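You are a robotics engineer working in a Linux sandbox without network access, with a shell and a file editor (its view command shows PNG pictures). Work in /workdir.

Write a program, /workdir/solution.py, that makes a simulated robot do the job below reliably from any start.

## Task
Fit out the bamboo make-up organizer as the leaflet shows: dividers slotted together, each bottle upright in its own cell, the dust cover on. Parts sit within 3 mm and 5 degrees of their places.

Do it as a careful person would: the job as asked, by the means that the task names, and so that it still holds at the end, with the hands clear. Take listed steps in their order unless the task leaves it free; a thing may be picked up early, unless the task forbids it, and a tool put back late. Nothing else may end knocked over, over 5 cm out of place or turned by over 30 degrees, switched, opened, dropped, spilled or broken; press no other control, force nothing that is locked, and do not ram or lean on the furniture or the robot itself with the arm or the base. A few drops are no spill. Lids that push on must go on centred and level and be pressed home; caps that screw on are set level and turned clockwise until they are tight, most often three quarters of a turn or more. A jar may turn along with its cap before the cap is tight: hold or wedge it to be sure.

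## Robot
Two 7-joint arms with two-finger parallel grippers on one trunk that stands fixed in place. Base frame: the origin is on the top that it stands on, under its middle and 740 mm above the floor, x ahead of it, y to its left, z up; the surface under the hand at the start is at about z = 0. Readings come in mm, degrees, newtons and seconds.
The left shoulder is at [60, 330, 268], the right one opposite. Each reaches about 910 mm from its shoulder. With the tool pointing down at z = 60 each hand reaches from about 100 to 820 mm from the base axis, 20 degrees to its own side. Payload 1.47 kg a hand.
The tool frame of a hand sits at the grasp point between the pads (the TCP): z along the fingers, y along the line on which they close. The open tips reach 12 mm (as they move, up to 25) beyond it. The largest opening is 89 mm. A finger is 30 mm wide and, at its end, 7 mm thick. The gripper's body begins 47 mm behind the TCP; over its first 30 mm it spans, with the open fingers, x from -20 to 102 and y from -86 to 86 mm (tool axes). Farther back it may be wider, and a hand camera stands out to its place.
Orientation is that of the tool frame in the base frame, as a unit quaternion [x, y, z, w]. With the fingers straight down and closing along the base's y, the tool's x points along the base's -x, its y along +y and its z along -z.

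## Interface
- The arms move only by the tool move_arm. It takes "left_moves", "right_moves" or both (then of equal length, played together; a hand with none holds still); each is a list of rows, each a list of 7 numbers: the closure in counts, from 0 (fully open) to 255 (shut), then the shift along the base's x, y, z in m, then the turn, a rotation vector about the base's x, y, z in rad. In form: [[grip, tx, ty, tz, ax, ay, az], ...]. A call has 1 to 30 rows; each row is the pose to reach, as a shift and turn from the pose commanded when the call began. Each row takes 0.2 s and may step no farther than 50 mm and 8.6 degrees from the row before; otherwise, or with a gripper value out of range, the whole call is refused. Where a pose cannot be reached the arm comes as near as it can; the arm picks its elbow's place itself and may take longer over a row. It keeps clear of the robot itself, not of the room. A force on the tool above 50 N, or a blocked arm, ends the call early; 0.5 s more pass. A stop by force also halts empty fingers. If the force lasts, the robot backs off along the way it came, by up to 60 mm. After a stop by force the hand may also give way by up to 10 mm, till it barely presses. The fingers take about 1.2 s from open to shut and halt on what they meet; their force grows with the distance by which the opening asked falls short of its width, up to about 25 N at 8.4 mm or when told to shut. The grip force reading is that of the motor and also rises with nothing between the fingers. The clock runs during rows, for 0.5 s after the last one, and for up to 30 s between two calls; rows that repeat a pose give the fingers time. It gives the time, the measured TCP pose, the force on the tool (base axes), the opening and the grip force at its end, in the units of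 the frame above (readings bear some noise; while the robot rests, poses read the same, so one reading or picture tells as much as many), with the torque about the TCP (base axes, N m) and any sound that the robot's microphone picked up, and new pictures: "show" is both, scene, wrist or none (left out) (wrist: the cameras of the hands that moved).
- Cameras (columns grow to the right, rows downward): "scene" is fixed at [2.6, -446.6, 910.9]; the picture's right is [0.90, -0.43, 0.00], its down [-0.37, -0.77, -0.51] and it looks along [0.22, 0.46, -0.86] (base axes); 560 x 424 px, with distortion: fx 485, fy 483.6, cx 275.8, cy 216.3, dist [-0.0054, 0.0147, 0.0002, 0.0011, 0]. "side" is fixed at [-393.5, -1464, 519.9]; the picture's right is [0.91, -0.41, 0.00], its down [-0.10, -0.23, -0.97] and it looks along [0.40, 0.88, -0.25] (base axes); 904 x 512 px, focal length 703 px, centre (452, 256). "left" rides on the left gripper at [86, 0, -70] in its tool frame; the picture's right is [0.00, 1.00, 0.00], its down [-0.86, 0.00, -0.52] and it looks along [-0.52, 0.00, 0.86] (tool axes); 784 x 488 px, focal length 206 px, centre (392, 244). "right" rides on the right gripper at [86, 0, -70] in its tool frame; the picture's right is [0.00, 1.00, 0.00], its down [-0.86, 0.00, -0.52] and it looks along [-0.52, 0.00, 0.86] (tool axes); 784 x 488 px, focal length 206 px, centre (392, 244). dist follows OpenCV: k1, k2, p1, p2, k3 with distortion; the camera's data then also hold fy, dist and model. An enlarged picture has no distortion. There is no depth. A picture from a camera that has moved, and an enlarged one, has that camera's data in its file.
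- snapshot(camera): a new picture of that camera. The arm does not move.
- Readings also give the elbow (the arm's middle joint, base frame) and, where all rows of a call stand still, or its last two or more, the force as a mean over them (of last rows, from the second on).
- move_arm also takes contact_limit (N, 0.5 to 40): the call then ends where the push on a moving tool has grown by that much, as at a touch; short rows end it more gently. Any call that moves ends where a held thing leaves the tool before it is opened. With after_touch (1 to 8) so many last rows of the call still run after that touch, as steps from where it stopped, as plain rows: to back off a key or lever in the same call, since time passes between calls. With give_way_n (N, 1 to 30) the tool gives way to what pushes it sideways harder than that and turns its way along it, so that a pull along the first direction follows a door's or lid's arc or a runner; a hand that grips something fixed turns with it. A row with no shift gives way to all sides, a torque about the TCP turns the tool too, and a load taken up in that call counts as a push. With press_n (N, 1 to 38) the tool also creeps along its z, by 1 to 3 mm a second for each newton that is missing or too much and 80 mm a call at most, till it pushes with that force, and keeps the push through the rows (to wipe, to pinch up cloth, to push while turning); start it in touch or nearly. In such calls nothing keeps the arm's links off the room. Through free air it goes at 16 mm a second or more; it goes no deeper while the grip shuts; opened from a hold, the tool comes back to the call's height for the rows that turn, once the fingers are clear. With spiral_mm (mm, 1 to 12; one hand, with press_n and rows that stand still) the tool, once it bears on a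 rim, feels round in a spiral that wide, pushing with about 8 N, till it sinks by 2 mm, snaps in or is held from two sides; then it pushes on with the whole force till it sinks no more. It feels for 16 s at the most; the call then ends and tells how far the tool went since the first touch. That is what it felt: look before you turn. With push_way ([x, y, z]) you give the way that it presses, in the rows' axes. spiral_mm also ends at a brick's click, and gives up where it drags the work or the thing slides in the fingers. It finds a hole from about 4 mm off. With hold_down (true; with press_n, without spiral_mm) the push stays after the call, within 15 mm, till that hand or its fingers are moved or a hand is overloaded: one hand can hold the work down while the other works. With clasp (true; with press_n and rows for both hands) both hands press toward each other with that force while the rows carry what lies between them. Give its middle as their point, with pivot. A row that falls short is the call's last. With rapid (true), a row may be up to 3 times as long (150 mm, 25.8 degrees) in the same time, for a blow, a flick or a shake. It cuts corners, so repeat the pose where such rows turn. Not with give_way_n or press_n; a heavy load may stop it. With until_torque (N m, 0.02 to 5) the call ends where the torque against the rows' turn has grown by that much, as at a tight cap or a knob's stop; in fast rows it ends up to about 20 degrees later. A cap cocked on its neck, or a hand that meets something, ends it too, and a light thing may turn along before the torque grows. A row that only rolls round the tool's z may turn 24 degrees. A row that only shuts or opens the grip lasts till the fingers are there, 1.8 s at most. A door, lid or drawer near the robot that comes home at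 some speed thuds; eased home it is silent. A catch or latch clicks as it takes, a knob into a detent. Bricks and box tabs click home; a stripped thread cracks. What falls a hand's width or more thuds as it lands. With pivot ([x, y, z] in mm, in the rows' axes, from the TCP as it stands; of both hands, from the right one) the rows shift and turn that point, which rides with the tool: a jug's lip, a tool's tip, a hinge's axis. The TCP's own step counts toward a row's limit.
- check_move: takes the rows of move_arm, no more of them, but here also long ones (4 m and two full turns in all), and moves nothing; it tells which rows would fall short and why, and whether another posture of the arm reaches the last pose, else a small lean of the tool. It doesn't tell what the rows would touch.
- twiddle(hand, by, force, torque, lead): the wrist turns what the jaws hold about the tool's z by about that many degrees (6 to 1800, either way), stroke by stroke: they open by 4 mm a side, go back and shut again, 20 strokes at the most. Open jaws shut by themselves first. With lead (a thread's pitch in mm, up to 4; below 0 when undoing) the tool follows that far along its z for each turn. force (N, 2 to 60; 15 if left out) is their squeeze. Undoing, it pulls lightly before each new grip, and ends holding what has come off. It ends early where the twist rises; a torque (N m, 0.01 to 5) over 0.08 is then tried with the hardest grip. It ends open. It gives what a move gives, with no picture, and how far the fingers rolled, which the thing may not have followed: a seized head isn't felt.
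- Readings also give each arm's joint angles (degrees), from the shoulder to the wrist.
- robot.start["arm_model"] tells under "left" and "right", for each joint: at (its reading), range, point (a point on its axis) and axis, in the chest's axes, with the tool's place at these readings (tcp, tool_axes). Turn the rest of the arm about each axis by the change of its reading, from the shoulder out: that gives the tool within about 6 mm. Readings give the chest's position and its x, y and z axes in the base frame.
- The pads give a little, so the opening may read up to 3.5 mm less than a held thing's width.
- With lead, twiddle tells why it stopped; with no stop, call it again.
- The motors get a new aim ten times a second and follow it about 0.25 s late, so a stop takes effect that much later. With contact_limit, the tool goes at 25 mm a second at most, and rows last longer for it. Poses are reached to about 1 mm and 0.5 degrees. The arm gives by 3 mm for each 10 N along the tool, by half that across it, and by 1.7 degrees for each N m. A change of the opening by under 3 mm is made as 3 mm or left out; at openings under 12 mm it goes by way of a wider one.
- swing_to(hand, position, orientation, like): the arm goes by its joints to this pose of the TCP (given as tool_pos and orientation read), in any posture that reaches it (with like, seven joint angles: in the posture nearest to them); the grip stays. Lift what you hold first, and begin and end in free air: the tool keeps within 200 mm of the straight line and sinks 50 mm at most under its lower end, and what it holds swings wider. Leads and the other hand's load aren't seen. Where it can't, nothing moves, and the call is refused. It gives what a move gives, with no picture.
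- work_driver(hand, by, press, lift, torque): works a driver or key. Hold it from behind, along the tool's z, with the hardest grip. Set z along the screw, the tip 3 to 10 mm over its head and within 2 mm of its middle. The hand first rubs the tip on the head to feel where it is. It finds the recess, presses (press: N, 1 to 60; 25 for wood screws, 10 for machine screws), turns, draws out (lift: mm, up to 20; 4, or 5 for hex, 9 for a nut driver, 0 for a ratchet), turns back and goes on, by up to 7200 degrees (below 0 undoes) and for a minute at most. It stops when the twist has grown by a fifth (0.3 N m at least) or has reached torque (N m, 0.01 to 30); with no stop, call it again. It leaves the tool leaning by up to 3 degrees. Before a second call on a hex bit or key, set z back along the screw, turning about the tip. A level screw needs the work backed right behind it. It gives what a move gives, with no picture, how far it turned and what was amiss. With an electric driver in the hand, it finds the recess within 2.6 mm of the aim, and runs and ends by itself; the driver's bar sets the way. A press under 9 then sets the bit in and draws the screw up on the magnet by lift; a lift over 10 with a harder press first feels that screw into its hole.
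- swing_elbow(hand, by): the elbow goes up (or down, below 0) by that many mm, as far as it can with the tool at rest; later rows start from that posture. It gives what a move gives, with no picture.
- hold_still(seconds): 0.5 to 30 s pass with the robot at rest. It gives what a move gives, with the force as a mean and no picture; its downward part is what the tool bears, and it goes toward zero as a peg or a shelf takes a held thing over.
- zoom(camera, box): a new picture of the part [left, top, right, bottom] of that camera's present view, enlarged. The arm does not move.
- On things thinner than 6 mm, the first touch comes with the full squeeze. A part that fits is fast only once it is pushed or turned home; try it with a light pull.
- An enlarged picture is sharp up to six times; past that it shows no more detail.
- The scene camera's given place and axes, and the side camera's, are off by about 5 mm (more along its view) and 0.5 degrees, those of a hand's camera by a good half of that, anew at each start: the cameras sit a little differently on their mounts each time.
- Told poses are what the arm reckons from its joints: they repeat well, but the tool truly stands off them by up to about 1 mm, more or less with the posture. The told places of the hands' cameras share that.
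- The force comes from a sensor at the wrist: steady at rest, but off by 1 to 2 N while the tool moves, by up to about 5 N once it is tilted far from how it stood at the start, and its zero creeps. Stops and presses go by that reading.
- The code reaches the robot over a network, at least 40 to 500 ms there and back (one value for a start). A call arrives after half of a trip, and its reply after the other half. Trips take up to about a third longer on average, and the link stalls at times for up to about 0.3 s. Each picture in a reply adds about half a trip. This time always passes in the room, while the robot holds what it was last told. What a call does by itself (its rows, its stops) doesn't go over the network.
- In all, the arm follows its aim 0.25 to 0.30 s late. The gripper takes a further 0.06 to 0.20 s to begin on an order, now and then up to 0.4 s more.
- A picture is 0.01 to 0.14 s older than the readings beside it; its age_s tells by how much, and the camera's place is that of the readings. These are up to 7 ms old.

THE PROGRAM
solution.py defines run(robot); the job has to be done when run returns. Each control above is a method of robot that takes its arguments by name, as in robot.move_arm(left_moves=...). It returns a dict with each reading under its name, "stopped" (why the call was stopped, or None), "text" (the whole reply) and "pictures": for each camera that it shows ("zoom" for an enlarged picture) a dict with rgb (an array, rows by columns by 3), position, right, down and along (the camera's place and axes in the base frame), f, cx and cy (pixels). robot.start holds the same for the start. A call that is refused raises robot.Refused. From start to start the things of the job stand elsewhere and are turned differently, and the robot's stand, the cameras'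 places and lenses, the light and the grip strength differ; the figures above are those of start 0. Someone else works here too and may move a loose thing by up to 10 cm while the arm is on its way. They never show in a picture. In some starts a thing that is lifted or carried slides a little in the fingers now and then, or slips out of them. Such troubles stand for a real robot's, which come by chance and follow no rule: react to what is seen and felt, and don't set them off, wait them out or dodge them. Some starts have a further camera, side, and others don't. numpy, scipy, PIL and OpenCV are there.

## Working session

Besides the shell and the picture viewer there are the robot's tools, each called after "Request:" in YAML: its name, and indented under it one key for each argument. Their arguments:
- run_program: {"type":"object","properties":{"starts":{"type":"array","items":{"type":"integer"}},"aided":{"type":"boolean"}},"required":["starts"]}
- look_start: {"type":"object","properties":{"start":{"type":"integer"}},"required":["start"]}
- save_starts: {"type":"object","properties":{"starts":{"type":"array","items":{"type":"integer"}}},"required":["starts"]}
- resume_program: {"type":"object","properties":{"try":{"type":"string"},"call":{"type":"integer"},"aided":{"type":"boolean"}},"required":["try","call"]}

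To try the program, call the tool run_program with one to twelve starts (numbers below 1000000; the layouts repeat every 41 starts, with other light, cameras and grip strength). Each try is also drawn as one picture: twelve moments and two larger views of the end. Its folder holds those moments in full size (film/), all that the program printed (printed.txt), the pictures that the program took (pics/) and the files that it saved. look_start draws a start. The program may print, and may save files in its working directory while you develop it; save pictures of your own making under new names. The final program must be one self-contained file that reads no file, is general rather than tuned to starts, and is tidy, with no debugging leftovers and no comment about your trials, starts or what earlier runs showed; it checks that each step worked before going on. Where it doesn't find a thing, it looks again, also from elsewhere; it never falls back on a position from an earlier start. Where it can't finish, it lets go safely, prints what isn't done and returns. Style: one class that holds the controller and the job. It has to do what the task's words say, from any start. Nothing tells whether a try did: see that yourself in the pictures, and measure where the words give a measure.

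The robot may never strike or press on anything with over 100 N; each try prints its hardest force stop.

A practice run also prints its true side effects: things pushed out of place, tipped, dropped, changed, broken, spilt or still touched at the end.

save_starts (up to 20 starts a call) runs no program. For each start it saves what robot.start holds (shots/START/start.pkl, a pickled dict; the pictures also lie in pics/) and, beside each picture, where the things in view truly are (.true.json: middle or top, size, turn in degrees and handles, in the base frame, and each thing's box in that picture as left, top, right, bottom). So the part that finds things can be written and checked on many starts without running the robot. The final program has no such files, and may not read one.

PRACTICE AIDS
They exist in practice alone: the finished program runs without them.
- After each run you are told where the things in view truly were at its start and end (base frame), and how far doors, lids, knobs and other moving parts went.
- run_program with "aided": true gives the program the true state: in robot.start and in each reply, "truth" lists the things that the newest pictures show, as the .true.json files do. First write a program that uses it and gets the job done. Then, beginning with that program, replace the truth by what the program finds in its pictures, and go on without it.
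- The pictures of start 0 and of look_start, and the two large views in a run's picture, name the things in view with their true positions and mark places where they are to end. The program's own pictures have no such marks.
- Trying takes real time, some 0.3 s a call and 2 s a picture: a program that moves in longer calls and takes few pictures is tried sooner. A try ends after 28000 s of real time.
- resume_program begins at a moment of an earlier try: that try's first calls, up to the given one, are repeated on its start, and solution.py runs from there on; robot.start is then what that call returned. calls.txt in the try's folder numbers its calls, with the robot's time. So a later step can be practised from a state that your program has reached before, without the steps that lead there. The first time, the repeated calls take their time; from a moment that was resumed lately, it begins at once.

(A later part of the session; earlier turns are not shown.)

View /tmp/m.png

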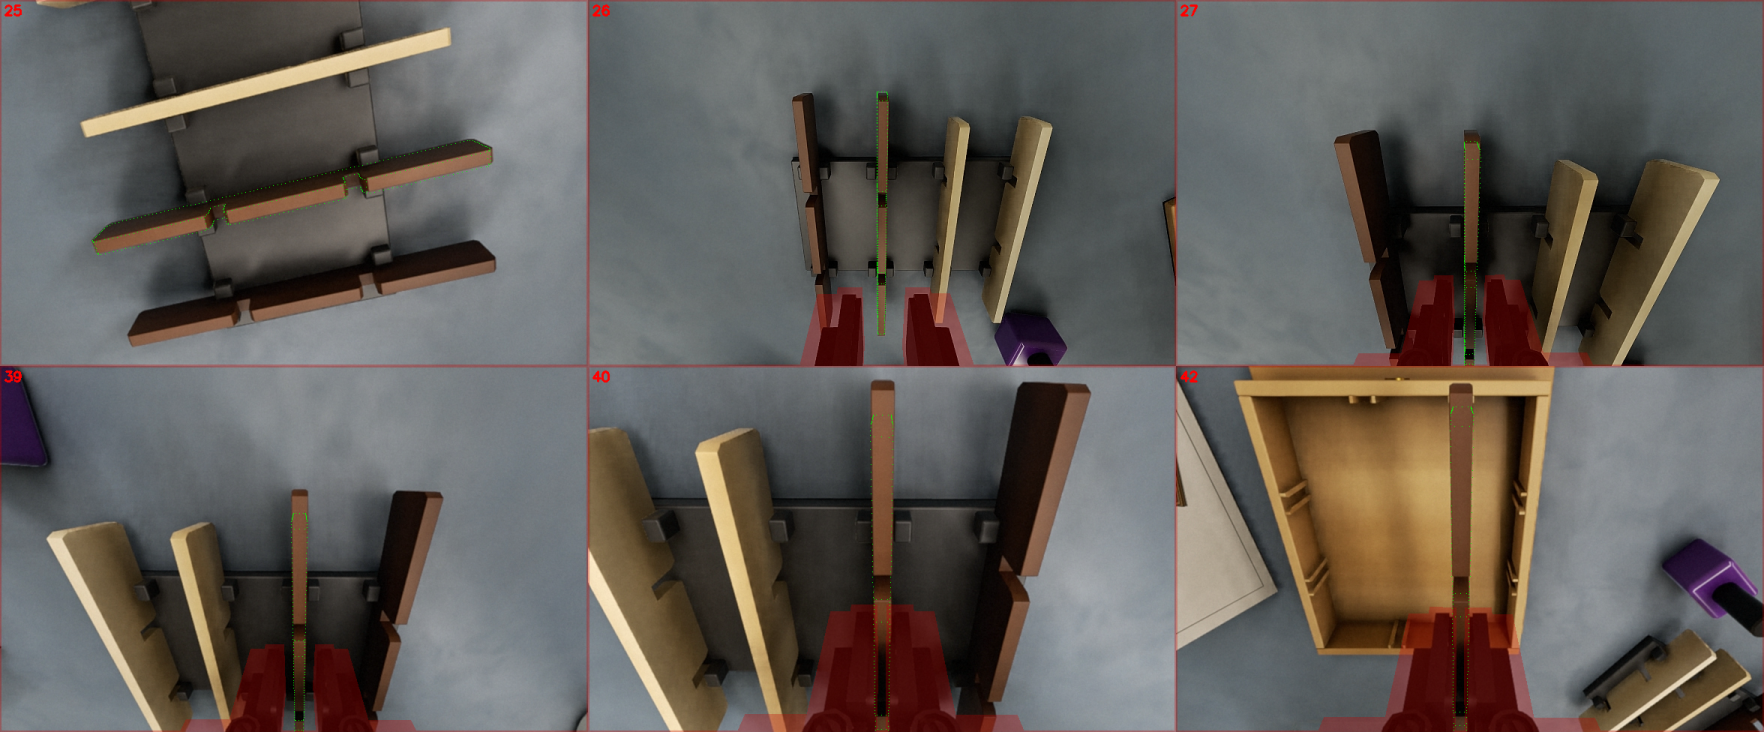

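```bash
cd /workdir; wc -l dev/src/*.py; cat dev/src/d_control.py
```

```text
  190 dev/src/a_geometry.py
  116 dev/src/b_things.py
  322 dev/src/c_vision.py
  307 dev/src/d_control.py
  257 dev/src/e_find.py
  367 dev/src/f_job.py
 1559 total

# ---------------------------------------------------------------- the robot and its job

ROW_SHIFT, ROW_TURN = 35.0, 8.0
CARRY_HEIGHT = 100.0
OPEN = 88.0
MAX_SPAN = 635.0
FOUND = 0.5
# Where a hand may wait: bearing and distance from its shoulder, and height.
PARKING = ((80, 430, 260), (100, 430, 260), (120, 430, 260), (60, 430, 260), (30, 400, 330), (0, 330, 480),
           (-20, 300, 520))


class OrganizerJob:
    def __init__(self, robot):
        self.robot = robot
        self.hands = [Record(name=name, side=side, shoulder=np.array([60.0, 330.0 * side, 268.0]), opening=OPEN,
                             mount=Record(pose=np.eye(4)), load=None, parked=False)
                      for name, side in (('left', 1), ('right', -1))]
        self.note(robot.start)
        for hand in self.hands:
            first = self.view_from(hand, robot.start['pictures'][hand.name])
            hand.camera = Record(pose=inv(hand.tool) @ first.told, focal=first.focal, centre=first.centre,
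                                 size=np.array(first.rgb.shape[1::-1]))
        self.fixtures = [Record(shape=POST, pose=np.eye(4))]
        self.fixtures += [Record(shape=PILLAR, pose=frame(hand.shoulder * (1, 1, 0))) for hand in self.hands]
        self.leaflet = Record(shape=LEAFLET, pose=None)
        self.tray = Record(shape=TRAY, pose=None)
        self.holder = Record(shape=HOLDER, pose=None)
        self.table = None
        self.parts = self.list_parts()

    @staticmethod
    def list_parts():
        """The parts in the leaflet's order, with their seats in the tray's frame.

        A part is pinched, `width` across, with the fingertips `tip` above its foot, at one of the `spots` along it.
        """
        def part(name, kind, paint, form, seat, period, width, tip, spots=(0,), rack_row=None):
            return Record(name=name, kind=kind, paint=paint, shape=form, seat=seat, period=period, width=width,
                          tip=tip, spots=spots, rack_row=rack_row, pose=None, last_seen=None, done=False, failed=[])

        parts = [part(f'long divider {n + 1}', 'divider', 'walnut', LONG, level(x, 0, 90, FLOOR), 180, 5, 13,
                      (0, -46, 46, -55, 55), RACK_ROWS[1 - n]) for n, x in enumerate(LONG_SLOTS)]
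        parts += [part(f'short divider {n + 1}', 'divider', 'maple', SHORT, level(0, y, 0, FLOOR), 360, 5, 13,
                       (-8, 41), RACK_ROWS[3 - n]) for n, y in enumerate(SHORT_SLOTS)]
        for kind, x, period, width, tip in (('foundation', -49, 180, 19, 54), ('lacquer', -8, 180, 16, 52),
                                            ('serum', 41, 0, 20, 51.5)):
            parts += [part(f'{paint} {kind}', kind, paint, bottle_shape(kind, paint), level(x, y, 0, FLOOR), period,
                           width, tip) for paint, y in zip(COLOURS[kind], CELL_ROWS)]
        return parts + [part('dust cover', 'cover', 'wood', COVER, level(0, 0, 0, FLOOR), 180, 24, 90)]

    # ------------------------------------------------------------ moving

    def note(self, reading):
        """Takes in what the robot tells about its hands."""
        self.reading = reading
        for hand in self.hands:
            place, turn, force, hand.gap, hand.joints = (reading[f'{hand.name}_{key}'] for key in (
                'tool_pos', 'orientation', 'contact_force', 'opening', 'joint angles'))
            hand.tool, hand.force = frame(place, Rotation.from_quat(turn).as_matrix()), np.array(force, float)
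            if hand.load:
                hand.load.pose = hand.tool @ hand.hold

    @staticmethod
    def rows(hand, poses):
        """The robot's rows for the poses; their turns run on past half a circle."""
        grip = int(np.interp(hand.opening, (0, 8.1, 15.9, 26.1, 46.8, 68.1, 88), (255, 230, 210, 180, 120, 60, 0)))
        rows, before = [], np.zeros(3)
        for pose in poses:
            turn = np.radians(untwist(pose @ inv(hand.tool))[3:])
            before = min(turn, turn * (1 - 2 * np.pi / max(norm(turn), 1e-6)), key=lambda way: norm(way - before))
            rows.append([grip, *((pose[:3, 3] - hand.tool[:3, 3]) / 1000).tolist(), *before.tolist()])
        return {hand.name + '_moves': rows}

    def play(self, hand, poses, **options):
        """Takes the hand through poses that lie a row apart; tells whether it got to the last, with its load."""
        hand.parked = False
        for first in range(0, len(poses), 20):
            batch = poses[first:first + 20]
            batch = self.line(hand.tool, batch[0]) + batch[1:]
            self.note(self.robot.move_arm(**self.rows(hand, batch), **options))
            if hand.load and not self.holds(hand):
                self.lose(hand.load)
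                hand.load = None
                return False
            off = untwist(inv(batch[-1]) @ hand.tool)
            if self.reading['stopped'] or norm(off[:3]) > 8 or norm(off[3:]) > 3:
                return False
        return True

    @staticmethod
    def holds(hand):
        return -3.8 < hand.gap - hand.width < 2

    def set_fingers(self, hand, opening):
        hand.opening = opening
        self.play(hand, [hand.tool] * 3)

    @staticmethod
    def line(start, end, stride=ROW_SHIFT):
        shift, turn = end[:3, 3] - start[:3, 3], untwist(end @ inv(start))[3:]
        count = int(np.ceil(max(norm(shift) / stride, norm(turn) / ROW_TURN, 1.001) - 0.01))
        return [frame(start[:3, 3] + t * shift, twist(np.r_[0, 0, 0, t * turn])[:3, :3] @ start[:3, :3])
                for t in np.arange(1, count + 1) / count]

    def slide(self, hand, end, stride=ROW_SHIFT):
        return self.play(hand, self.line(hand.tool, end, stride) + [end] * 2)

    def feel(self, hand, end, limit=4):
        """Goes straight and slowly toward a pose; tells whether the tool met nothing on the way."""
        return self.play(hand, self.line(hand.tool, end, 5) + [end], contact_limit=limit)

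    def settle(self, hand, end, within=0.4):
        """Works off what the arm is short of a pose close by."""
        for _ in range(4):
            off = untwist(inv(end) @ hand.tool)
            if norm(off[:3]) < within and norm(off[3:]) < within / 2:
                break
            if not self.play(hand, [end @ twist(0.25 * off)] * 3):
                return False
        return True

    @staticmethod
    def roll(hand, tool):
        """How far the camera is turned from pointing away from the shoulder; the last joint ends at about 180."""
        angle = wrap(heading_of(tool) - bearing(wrist_of(tool) - hand.shoulder))
        if tool is hand.tool:
            joint = hand.side * hand.joints[6]
            return joint + wrap(angle - joint)
        return angle

    def strain(self, hand, tool):
        """Grows as the arm nears the ends of its range; infinite beyond them."""
        wrist, roll = wrist_of(tool), abs(self.roll(hand, tool))
        span, to_other = norm(wrist - hand.shoulder), norm(wrist[:2] - hand.shoulder[:2] * (1, -1))
        if not 150 < span < MAX_SPAN or roll > 160:
            return np.inf
        return (roll / 110) ** 4 + sum(max(excess, 0) ** 2 for excess in (
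            (span - 480) / 80, (260 - span) / 50, (300 - to_other) / 70))

    def sweep(self, hand, start, end, bulge, first_roll):
        """Poses along a line, or an arc if it bulges sideways, with the wrist rolling the way that it can."""
        a, b = start[:3, 3], end[:3, 3]
        side = np.cross((0, 0, 1), b - a) * bulge
        leans = [inv(spin('z', heading_of(tool))) @ frame((0, 0, 0), tool[:3, :3]) for tool in (start, end)]
        lean = untwist(leans[1] @ inv(leans[0]))

        def place(t):
            return a + t * (b - a) + 4 * t * (1 - t) * side

        stations = wrist_of(start), *map(place, (0.25, 0.5, 0.75)), wrist_of(end)
        turn = wrap(np.diff([bearing(p - hand.shoulder) for p in stations])).sum() + self.roll(hand, end) - first_roll
        count = int(np.ceil(max(np.hypot(norm(b - a), 4 * norm(side)) / ROW_SHIFT,
                                (abs(turn) + norm(lean)) / ROW_TURN, 1e-6)))
        return [frame(place(t)) @ spin('z', heading_of(start) + t * turn) @ twist(t * lean) @ leans[0]
                for t in np.arange(1, count + 1) / count]

    def things(self, *but):
        """All whose place is known, except those named."""
        bodies = [self.leaflet, *self.fixtures, self.tray, self.holder, *self.parts]
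        return [b for b in bodies if b.pose is not None and not any(b is other for other in but)]

    def cloud(self, *but):
        return np.vstack([carry(body.pose, body.shape.cloud) for body in self.things(*but)])

    def wall_gap(self, points):
        return WALL_BEHIND_LEAFLET - carry(inv(self.leaflet.pose), points)[:, 1].max()

    def room(self, tool, opening, cloud, load=None):
        """The least distance from the hand, and from a load given as (shape, hold), to anything else."""
        boxes = hand_blocks(opening)
        corners = carry(tool, boxes[:, np.array(list(itertools.product((0, 1), repeat=3))), range(3)].reshape(-1, 3))
        gaps = [corners[:, 2].min() + 3, self.wall_gap(corners)]
        for pose, solids in [(tool, boxes)] + ([(tool @ load[1], load[0].box[None])] if load else []):
            local = carry(inv(pose), cloud)
            near = ((local > solids[:, 0].min(0) - 25) & (local < solids[:, 1].max(0) + 25)).all(1)
            gaps.append(gap_to(solids, local[near]))
        return min(gaps)

    def routes(self, hand, start, end, opening, cloud, load=None):
        """Clear ways that rise, cross and sink, as poses a row apart; first those short and well off the shoulder."""
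        lowest, options = min(max(start[2, 3], end[2, 3]), 200), []
        off_wall = min(130, self.wall_gap([wrist_of(start), wrist_of(end)]) - 5)
        for extra, bulge in itertools.product((0, 30, 70, 130, 200), (0, 0.2, -0.2, 0.45, -0.45)):
            up, over = (raised(tool, max(lowest + extra - tool[2, 3], 0)) for tool in (start, end))
            way = self.sweep(hand, up, over, bulge, self.roll(hand, start))
            wrists = np.array([wrist_of(tool) for tool in way])
            arms = wrists - hand.shoulder
            if extra and np.allclose([up, over], [start, end]):
                continue
            if norm(arms, axis=1).max() < MAX_SPAN and abs(bearing(arms.T)).max() < 145 \
                    and self.wall_gap(wrists) > off_wall:
                cost = extra / 50 + 3 * abs(bulge) + max(300 - norm(arms[:, :2], axis=1).min(), 0) / 40
                options.append((cost, self.line(start, up) + way + self.line(over, end)))
        ends = min(self.room(tool, opening, cloud, load) for tool in (start, end))
        tight = []
        for _, way in sorted(options, key=first_of):
            room = min(self.room(tool, opening, cloud, load) for tool in way)
            if room >= np.clip(ends - 1, 0.5, 18):
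                yield way + [end]
            elif room >= 8:
                tight.append(way + [end])
        yield from tight

    def in_reach(self, hand, poses):
        return 'fall short' not in self.robot.check_move(**self.rows(hand, thinned(poses, 30)))['text']

    def make_way_for(self, hand):
        """Parks the other hand, and tells whether that is now out of the way."""
        return all(self.park(other) for other in self.hands if other is not hand)

    def travel(self, hand, end, opening=None):
        """Takes the hand to a pose through free air; tells whether it got there."""
        return self.make_way_for(hand) and self.cross(hand, end, opening)

    @staticmethod
    def bulk(hand):
        """The hand's opening, and its load as (shape, hold), as `room` takes them."""
        return (hand.width, (hand.load.shape, hand.hold)) if hand.load else (hand.opening, None)

    def cross(self, hand, end, opening=None):
        width, load = self.bulk(hand)
        opening = hand.opening if load or opening is None else opening
        for remedy in (None, self.raise_elbow, self.step_clear):
            if remedy is None or remedy(hand):
                routes = self.routes(hand, hand.tool, end, max(width, opening), self.cloud(hand.load), load)
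                for way in itertools.islice(routes, 3):
                    if self.in_reach(hand, way):
                        hand.opening = opening
                        return self.play(hand, way)
        return False

    def raise_elbow(self, hand):
        """Tells whether the elbow moved."""
        before = self.reading[hand.name + '_elbow']
        self.note(self.robot.swing_elbow(hand=hand.name, by=300))
        return norm(np.subtract(self.reading[hand.name + '_elbow'], before)) > 15

    def step_clear(self, hand):
        """Steps aside if the robot's body or the other arm keeps the hand from rising; tells whether it did."""
        if self.in_reach(hand, [raised(hand.tool, 40)]):
            return False
        away = bearing(min((hand.tool[:3, 3] - other.shoulder for other in self.hands), key=norm))
        cloud, (width, load) = self.cloud(hand.load), self.bulk(hand)
        need = np.clip(self.room(hand.tool, width, cloud, load) - 1, 0.5, 10)
        for rise, turn in itertools.product((60, 25), (0, 45, -45, 90, -90)):
            way = self.line(hand.tool, frame(60 * unit(away + turn) + (0, 0, rise)) @ hand.tool, 10)
            if min(self.room(tool, width, cloud, load) for tool in way) >= need and self.in_reach(hand, way):
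                self.say('STEP CLEAR', hand.name, rise, turn)
                return self.play(hand, way)
        return False

    def park(self, hand):
        """Takes an empty hand out to its own side, or else high up, where it is in nobody's way."""
        if not (hand.parked or hand.load):
            spots = [frame(hand.shoulder * (1, 1, 0) + distance * unit(hand.side * angle) + (0, 0, height))
                     @ pointing_down(hand.side * angle) for angle, distance, height in PARKING]
            if not any(self.is_free(spot) and self.cross(hand, spot) for spot in spots):
                self.say('NO PARKING', hand.name)
                self.step_clear(hand)
            self.raise_elbow(hand)
            hand.parked = hand.tool[2, 3] > 180
        return hand.parked

    def is_free(self, tool):
        """Whether the open hand has room to spare in this pose."""
        return self.room(tool, OPEN, self.cloud()) > 15 and self.wall_gap([wrist_of(tool)]) > 130

    def hands_for(self, place):
        """The hand with a load, or else both, the one that has it easier first."""
        return [hand for hand in self.hands if hand.load] or sorted(
            self.hands, key=lambda hand: norm(place[:2] - hand.shoulder[:2]) + 150 * hand.parked)

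    # ------------------------------------------------------------ looking

    def view_from(self, hand, picture):
        axes = Rotation.from_matrix(np.array([picture['right'], picture['down'], picture['along']]).T).as_matrix()
        return Record(rgb=picture['rgb'], told=frame(picture['position'], axes), mount=hand.mount, focal=picture['f'],
                      centre=np.array([picture['cx'], picture['cy']]) - 0.5, tool=hand.tool,
                      opening=hand.gap, cache={})

    def look(self, hand, *bodies, margin=25):
        """A picture from the hand's camera, enlarged to the bodies or else to what lies clear of the fingers."""
        camera = hand.camera
        low, high = camera.size * (0.2, 0), camera.size * (0.8, 0.6)
        if bodies:
            points = np.vstack([carry(body.pose, body.shape.edges[::3, :3]) for body in bodies])
            points = points[:, None] + block((-margin, margin), (-margin, margin), [0])
            local = carry(inv(hand.tool @ camera.pose @ hand.mount.pose), points.reshape(-1, 3))
            pixels = camera.centre + camera.focal * local[:, :2] / np.maximum(local[:, 2:], 20)
            low = pixels.min(0).clip(0, camera.size * 0.7 - 80)
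            high = pixels.max(0).clip(low + 80, camera.size * (1, 0.7))
        reply = self.robot.zoom(camera=hand.name, box=[int(v) for v in (*low, *high)])
        return self.view_from(hand, reply['pictures']['zoom'])

    def look_down_at(self, hand, place, height, rolls):
        """Brings the camera over a place, or as near as the shoulder allows, with the first wrist roll in reach."""
        outward = np.asarray(place) - hand.shoulder[:2]
        place = hand.shoulder[:2] + outward * max(1, 270 / norm(outward))
        for roll in rolls:
            heading = bearing(outward) + roll
            tool = frame((*(place - (86 - 0.2 * (height + 40)) * unit(heading)[:2]), height)) @ pointing_down(heading)
            if self.strain(hand, tool) < np.inf and self.is_free(tool) and self.travel(hand, tool, OPEN):
                return True
        return False
```

```bash
cd /workdir; cat dev/src/e_find.py
```

```text
    # ------------------------------------------------------------ finding things

    def find_leaflet(self, views):
        facing = [level(*(620 * unit(angle))[:2], angle - 90 + yaw)
                  for angle in (-30, -10, 10, 30) for yaw in range(-60, 61, 5)]
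        score, pose = max((search(SHEET, [pose @ spin('z', yaw) for yaw in (-2, 0, 2)], views, [], disc(18, 6), 6)[0]
                           for _, pose in search(SHEET, facing, views, [], disc(150, 15), 15)[:5]), key=first_of)
        sheet = Record(shape=SHEET, pose=pose)
        fit(sheet, views, [], (20, 20, 0, 0, 0, 5), 8)
        self.leaflet.pose = sheet.pose if score > 0.6 else None
        return score > 0.6

    def survey(self):
        """Pictures of the whole work area from above."""
        views = []
        for hand in self.hands:
            for x, y, heading in ((330, 330, 0), (270, 300, 90), (240, 0, -90), (200, 130, -140)):
                tool = frame((x, y * hand.side, 320)) @ pointing_down(heading * hand.side)
                if self.is_free(tool) and self.travel(hand, tool, OPEN):
                    views.append(self.look(hand))
        return views

    @staticmethod
    def match(form, guesses, views, others, span, step):
        """The best of the poses guessed for a thing that rests on something level, as (rating, pose)."""
        views = best_views(views, carry(guesses[0], form.middle), others) or views[-1:]
        return best_fit(form, guesses, views, others, disc(span, step), step, ON_TABLE)

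    def spot(self, form, guesses, views, others, span, step):
        """The best match of a shape among groups of guessed poses, as (rating, pose), where nothing else is."""
        taken = np.array([carry(other.pose, other.shape.middle) for other in others])
        found = [self.match(form, group, views, others, span, step) for group in guesses]
        found = [(score, pose) for score, pose in found if norm(taken - carry(pose, form.middle), axis=1).min() > 20]
        self.say('spot', np.array([f[0] for f in found]))
        return max(found, key=first_of, default=(0, np.eye(4)))

    def at_patches(self, paint, height, radius, stances, views, others):
        """For each of the likeliest patches of a paint, the poses of a thing there in all of the stances."""
        return [[level(*place) @ stance for stance in stances]
                for place in colour_spots(paint, height, radius, views, others, self.table, 5 if radius < 30 else 2)]

    def contents(self):
        return [part for part in self.parts if part.pose is not None and lies_over(self.tray, part.pose[:3, 3])
                and not any(hand.load is part for hand in self.hands)]

    def move_tray(self, pose):
        for part in self.contents():
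            part.pose = pose @ inv(self.tray.pose) @ part.pose
        self.tray.pose = pose

    def find_tray(self, views):
        """Finds the tray; if it was seen before, it is taken to have turned by less than a right angle."""
        others = self.things(self.tray, *self.contents())
        guesses = self.at_patches('wood', 30, 70, [spin('z', yaw) for yaw in range(0, 180, 6)], views, others)
        score, pose = self.spot(TRAY, guesses, views, others, 30, 5)
        if score < FOUND:
            return False
        if self.tray.pose is not None and abs(wrap(yaw_of(pose) - yaw_of(self.tray.pose))) > 90:
            pose = pose @ spin('z', 180)
        self.move_tray(pose)
        return True

    def calibrate(self, hand, earlier):
        """Learns how the camera sits on the hand by looking at the tray from all round; gives those views."""
        views, others = [], self.things(self.tray)
        for height, rolls in ((215, (-115, -95, -75)), (160, (-40, -20, -60)), (215, (40, 60, 20)),
                              (160, (115, 95, 75))):
            if self.look_down_at(hand, self.tray.pose[:2, 3], height, rolls):
                views.append(self.look(hand, self.tray))
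        far = best_views([view for view in earlier if view.mount is hand.mount], self.tray.pose[:3, 3], others)
        if len(views) >= 3:
            share = fit_mount(self.tray, views + far, others, hand.mount)
            self.say('calibrate', hand.name, len(views), len(far), share, untwist(hand.mount.pose))
            if share > 0.85:
                return views
        hand.mount.pose = np.eye(4)
        return None

    def racked(self):
        return [part for part in self.parts if part.rack_row is not None]

    def put_at(self, part, pose):
        """Notes where a part is; for a racked one the pose is its holder's."""
        if part.rack_row is None:
            part.pose = pose
            return
        self.holder.pose = pose
        for divider in self.racked():
            divider.pose = pose @ frame((0, divider.rack_row, FLOOR))

    def of_kind(self, kind):
        return [part for part in self.parts if part.kind == kind]

    def landed(self, pose):
        """The pose, given as on the table, raised to the floor of the tray or the holder if it lies over one."""
        place = pose[:3, 3]
        if lies_over(self.tray, place):
            return raised(pose, FLOOR if stands(pose) else RIM)
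        return raised(pose, (FLOOR if stands(pose) else RIM) * lies_over(self.holder, place))

    def spot_fallen(self, part, views, others):
        """The best match of a part that has moved or fallen, where it was lost or elsewhere, standing or lying."""
        thin = part.kind == 'divider'
        stances = [np.eye(4)] + [grounded(part.shape, spin('y', 90) @ spin('z', side))
                                 for side in {'divider': (90,), 'serum': (0,)}.get(part.kind, (0, 90))]
        guesses = [[level(*part.last_seen[:2, 3], yaw_of(part.last_seen))]]
        for stance in stances:
            turns = [spin('z', yaw) @ stance for yaw in range(0, 360, 6 if thin else 15)]
            guesses += self.at_patches(part.paint, 20 if stands(stance) else 10, 35 if thin else 18, turns, views,
                                       others)[:3]
        guesses = [[self.landed(pose) for pose in group] for group in guesses]
        return self.spot(part.shape, guesses, views, others, *((32, 4) if thin else (27, 3)))

    def find(self, part, views):
        """Looks for a part all over the views, and tells whether it is there.

        At first any foundation that is not yet accounted for will do, as their shades lie close together.
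        """
        others = self.things(part)
        if part.rack_row is not None:
            middle = np.mean([p.rack_row for p in self.racked() if p.paint == part.paint])
            stances = [spin('z', yaw) @ frame((0, -middle, 0)) for yaw in range(0, 360, 6)]
            guesses = self.at_patches(part.paint, 30, 45, stances, views, others)
            score, pose = self.spot(rack_shape(self.racked()), guesses, views, others, 35, 5)
        elif part.kind == 'cover':
            guesses = self.at_patches('wood', 104, 12, [np.eye(4)], views, others)
            score, pose = self.spot(KNOB, [[self.landed(pose)] for pose, in guesses], views, others, 12, 2)
            _, pose = self.match(COVER, [pose @ spin('z', yaw) for yaw in range(0, 180, 2)], views, others, 2, 2)
        elif part.last_seen is not None:
            score, pose = self.spot_fallen(part, views, others)
        else:
            stances = [spin('z', yaw) for yaw in range(0, part.period or 1, 20)]
            alike = self.of_kind(part.kind) if part.kind == 'foundation' else [part]
            score, pose = max((self.spot(like.shape, self.at_patches(like.paint, 25, 18, stances, views, others),
                                         views, others, 12, 3) for like in alike), key=first_of)
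        self.say('find', part.name, score, untwist(pose))
        if score >= FOUND:
            self.put_at(part, pose)
        return score >= FOUND

    def look_around(self, seek, last_seen=None):
        """Takes ever more pictures, first near the pose last seen, till `seek` finds what it wants in them."""
        views, place = [], np.zeros(2) if last_seen is None else last_seen[:2, 3]
        hands = self.hands_for(place)
        stops = [(hand, place, 260, rolls) for hand in hands if last_seen is not None
                 for rolls in ((0, 40, -40, 80), (90, -90, 110, -110))]
        stops += [(hand, np.array([x, y * hand.side]), 300, (0, 60, -60, 110, -110))
                  for hand in hands for x, y in itertools.product((60, 260, 460), (130, 420))]
        for stop in stops:
            if self.look_down_at(*stop):
                views.append(self.look(stop[0]))
                if seek(views[-2:]):
                    return True
        return seek(views)

    def lose(self, part):
        """Forgets where a part is, and with a racked one where its rack is."""
        for lost in [part] if part.rack_row is None else self.racked() + [self.holder]:
            lost.last_seen, lost.pose, lost.done = lost.pose, None, False

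    def locate(self, views=()):
        """Finds all the parts whose place is not known; those of clearest colour first."""
        order = sorted(self.parts, key=lambda part: part.paint in ('beige', 'brown', 'cream', 'wood'))
        for part in order if views else ():
            if part.pose is None:
                self.find(part, views)
        for part in order:
            if part.pose is None and not self.look_around(lambda more: self.find(part, more), part.last_seen):
                raise RuntimeError(f'the {part.name} was not found')

    def inspect(self, part):
        """A close view from above that confirms the part, which is sought anew if it is not where it was."""
        for _ in range(4):
            self.locate()
            place = part.pose[:2, 3]
            for hand in self.hands_for(place):
                if self.look_down_at(hand, place, 200, (0, 50, -50, 100, -100)):
                    view = self.look(hand, part)
                    if self.recheck(part, view):
                        return view
                    break
            else:
                self.lose(part)
        raise RuntimeError(f'the {part.name} could not be seen closely')

    def paleness(self, part):
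        """How pale a foundation's shade is, judged by its richest pixels, which are free of glare."""
        view = self.inspect(part)
        points, paints = skin_in_sight(view, part, self.things(part))
        shoulder = carry(part.pose, block(range(-7, 8, 2), [*range(-15, -10), *range(11, 16)], [50]))
        points = np.vstack([points[paints == part.paint], shoulder[in_sight(view, shoulder, [], part)]])
        tone = np.array(tones(view, project(view, points)[0]))
        hue, saturation, light = np.median(tone[:, tone[1] >= np.percentile(tone[1], 60)], axis=1)
        self.say('tone', hue, saturation, light)
        return hue + (light - saturation) / 2

    def sort_foundations(self):
        """Tells the foundations apart by their order in paleness, which no colour cast upsets."""
        seen = [(self.paleness(part), part.pose) for part in self.of_kind('foundation')]
        for part, (_, pose) in zip(self.of_kind('foundation'), sorted(seen, key=first_of, reverse=True)):
            part.pose = pose

    def take_stock(self):
        """Finds everything, and calibrates both cameras on the way."""
        views = [self.view_from(hand, self.robot.start['pictures'][hand.name]) for hand in self.hands]
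        while not self.find_leaflet(views):
            if len(views) > 4:
                raise RuntimeError('the leaflet was not found, so the free room is unknown')
            for hand in self.hands:
                self.slide(hand, raised(hand.tool, 70))
                views.append(self.view_from(hand, self.robot.snapshot(camera=hand.name)['pictures'][hand.name]))
        for hand in self.hands:
            self.slide(hand, raised(hand.tool, max(320 - hand.tool[2, 3], 0)))
        views += self.survey()
        self.table = table_outline(views)
        if not (self.find_tray(views) or self.look_around(self.find_tray)):
            raise RuntimeError('the tray was not found')
        for hand in self.hands[::-1]:
            close = self.calibrate(hand, views) or (self.look_around(self.find_tray, self.tray.pose)
                                                    and self.calibrate(hand, []))
            if not close:
                raise RuntimeError(f'the {hand.name} camera could not be calibrated')
            views += close
        ways = [self.tray.pose, self.tray.pose @ spin('z', 180)]
        self.tray.pose = max(ways, key=lambda pose: rating(Record(shape=RIBS, pose=pose), close, [self.tray]))
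        self.locate(views)
        self.sort_foundations()

    def recheck_tray(self, hand):
        """Refines the tray's pose from a close view; tells whether it is still there."""
        view, others = self.look(hand, self.tray, margin=8), self.things(self.tray)
        score, pose = self.match(TRAY, [self.tray.pose], [view], others, 3, 1.5)
        seen = Record(shape=TRAY, pose=pose)
        share = fit(seen, [view], others, ON_TABLE, 1)
        self.say('tray', score, share, untwist(inv(self.tray.pose) @ seen.pose)[[0, 1, 5]])
        if share > 0.65:
            self.move_tray(seen.pose)
        return share > 0.65

    def recheck(self, part, view):
        """Refines the pose of a part at rest from a close view; tells whether it is still there."""
        if part.rack_row is not None:
            form, body, others = rack_shape(self.racked()), self.holder, self.things(self.holder, *self.racked())
        else:
            form, body, others = part.shape, part, self.things(part)
        yaws = {'cover': range(-6, 7, 2), 'divider': (-3, 0, 3)}.get(part.kind, (-12, 0, 12))
        guesses = [frame(body.pose[:3, 3], (spin('z', yaw) @ body.pose)[:3, :3]) for yaw in yaws]
        score, pose = self.match(form, guesses, [view], others, 9, 1.5)
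        if score < FOUND:
            score, pose = max((score + 0.1, pose), self.match(form, guesses, [view], others, 45, 3), key=first_of)
        self.say('recheck', part.name, score, untwist(inv(body.pose) @ pose)[[0, 1, 5]])
        if score < 0.45:
            self.lose(part)
        else:
            self.put_at(part, pose)
        return part.pose is not None
```

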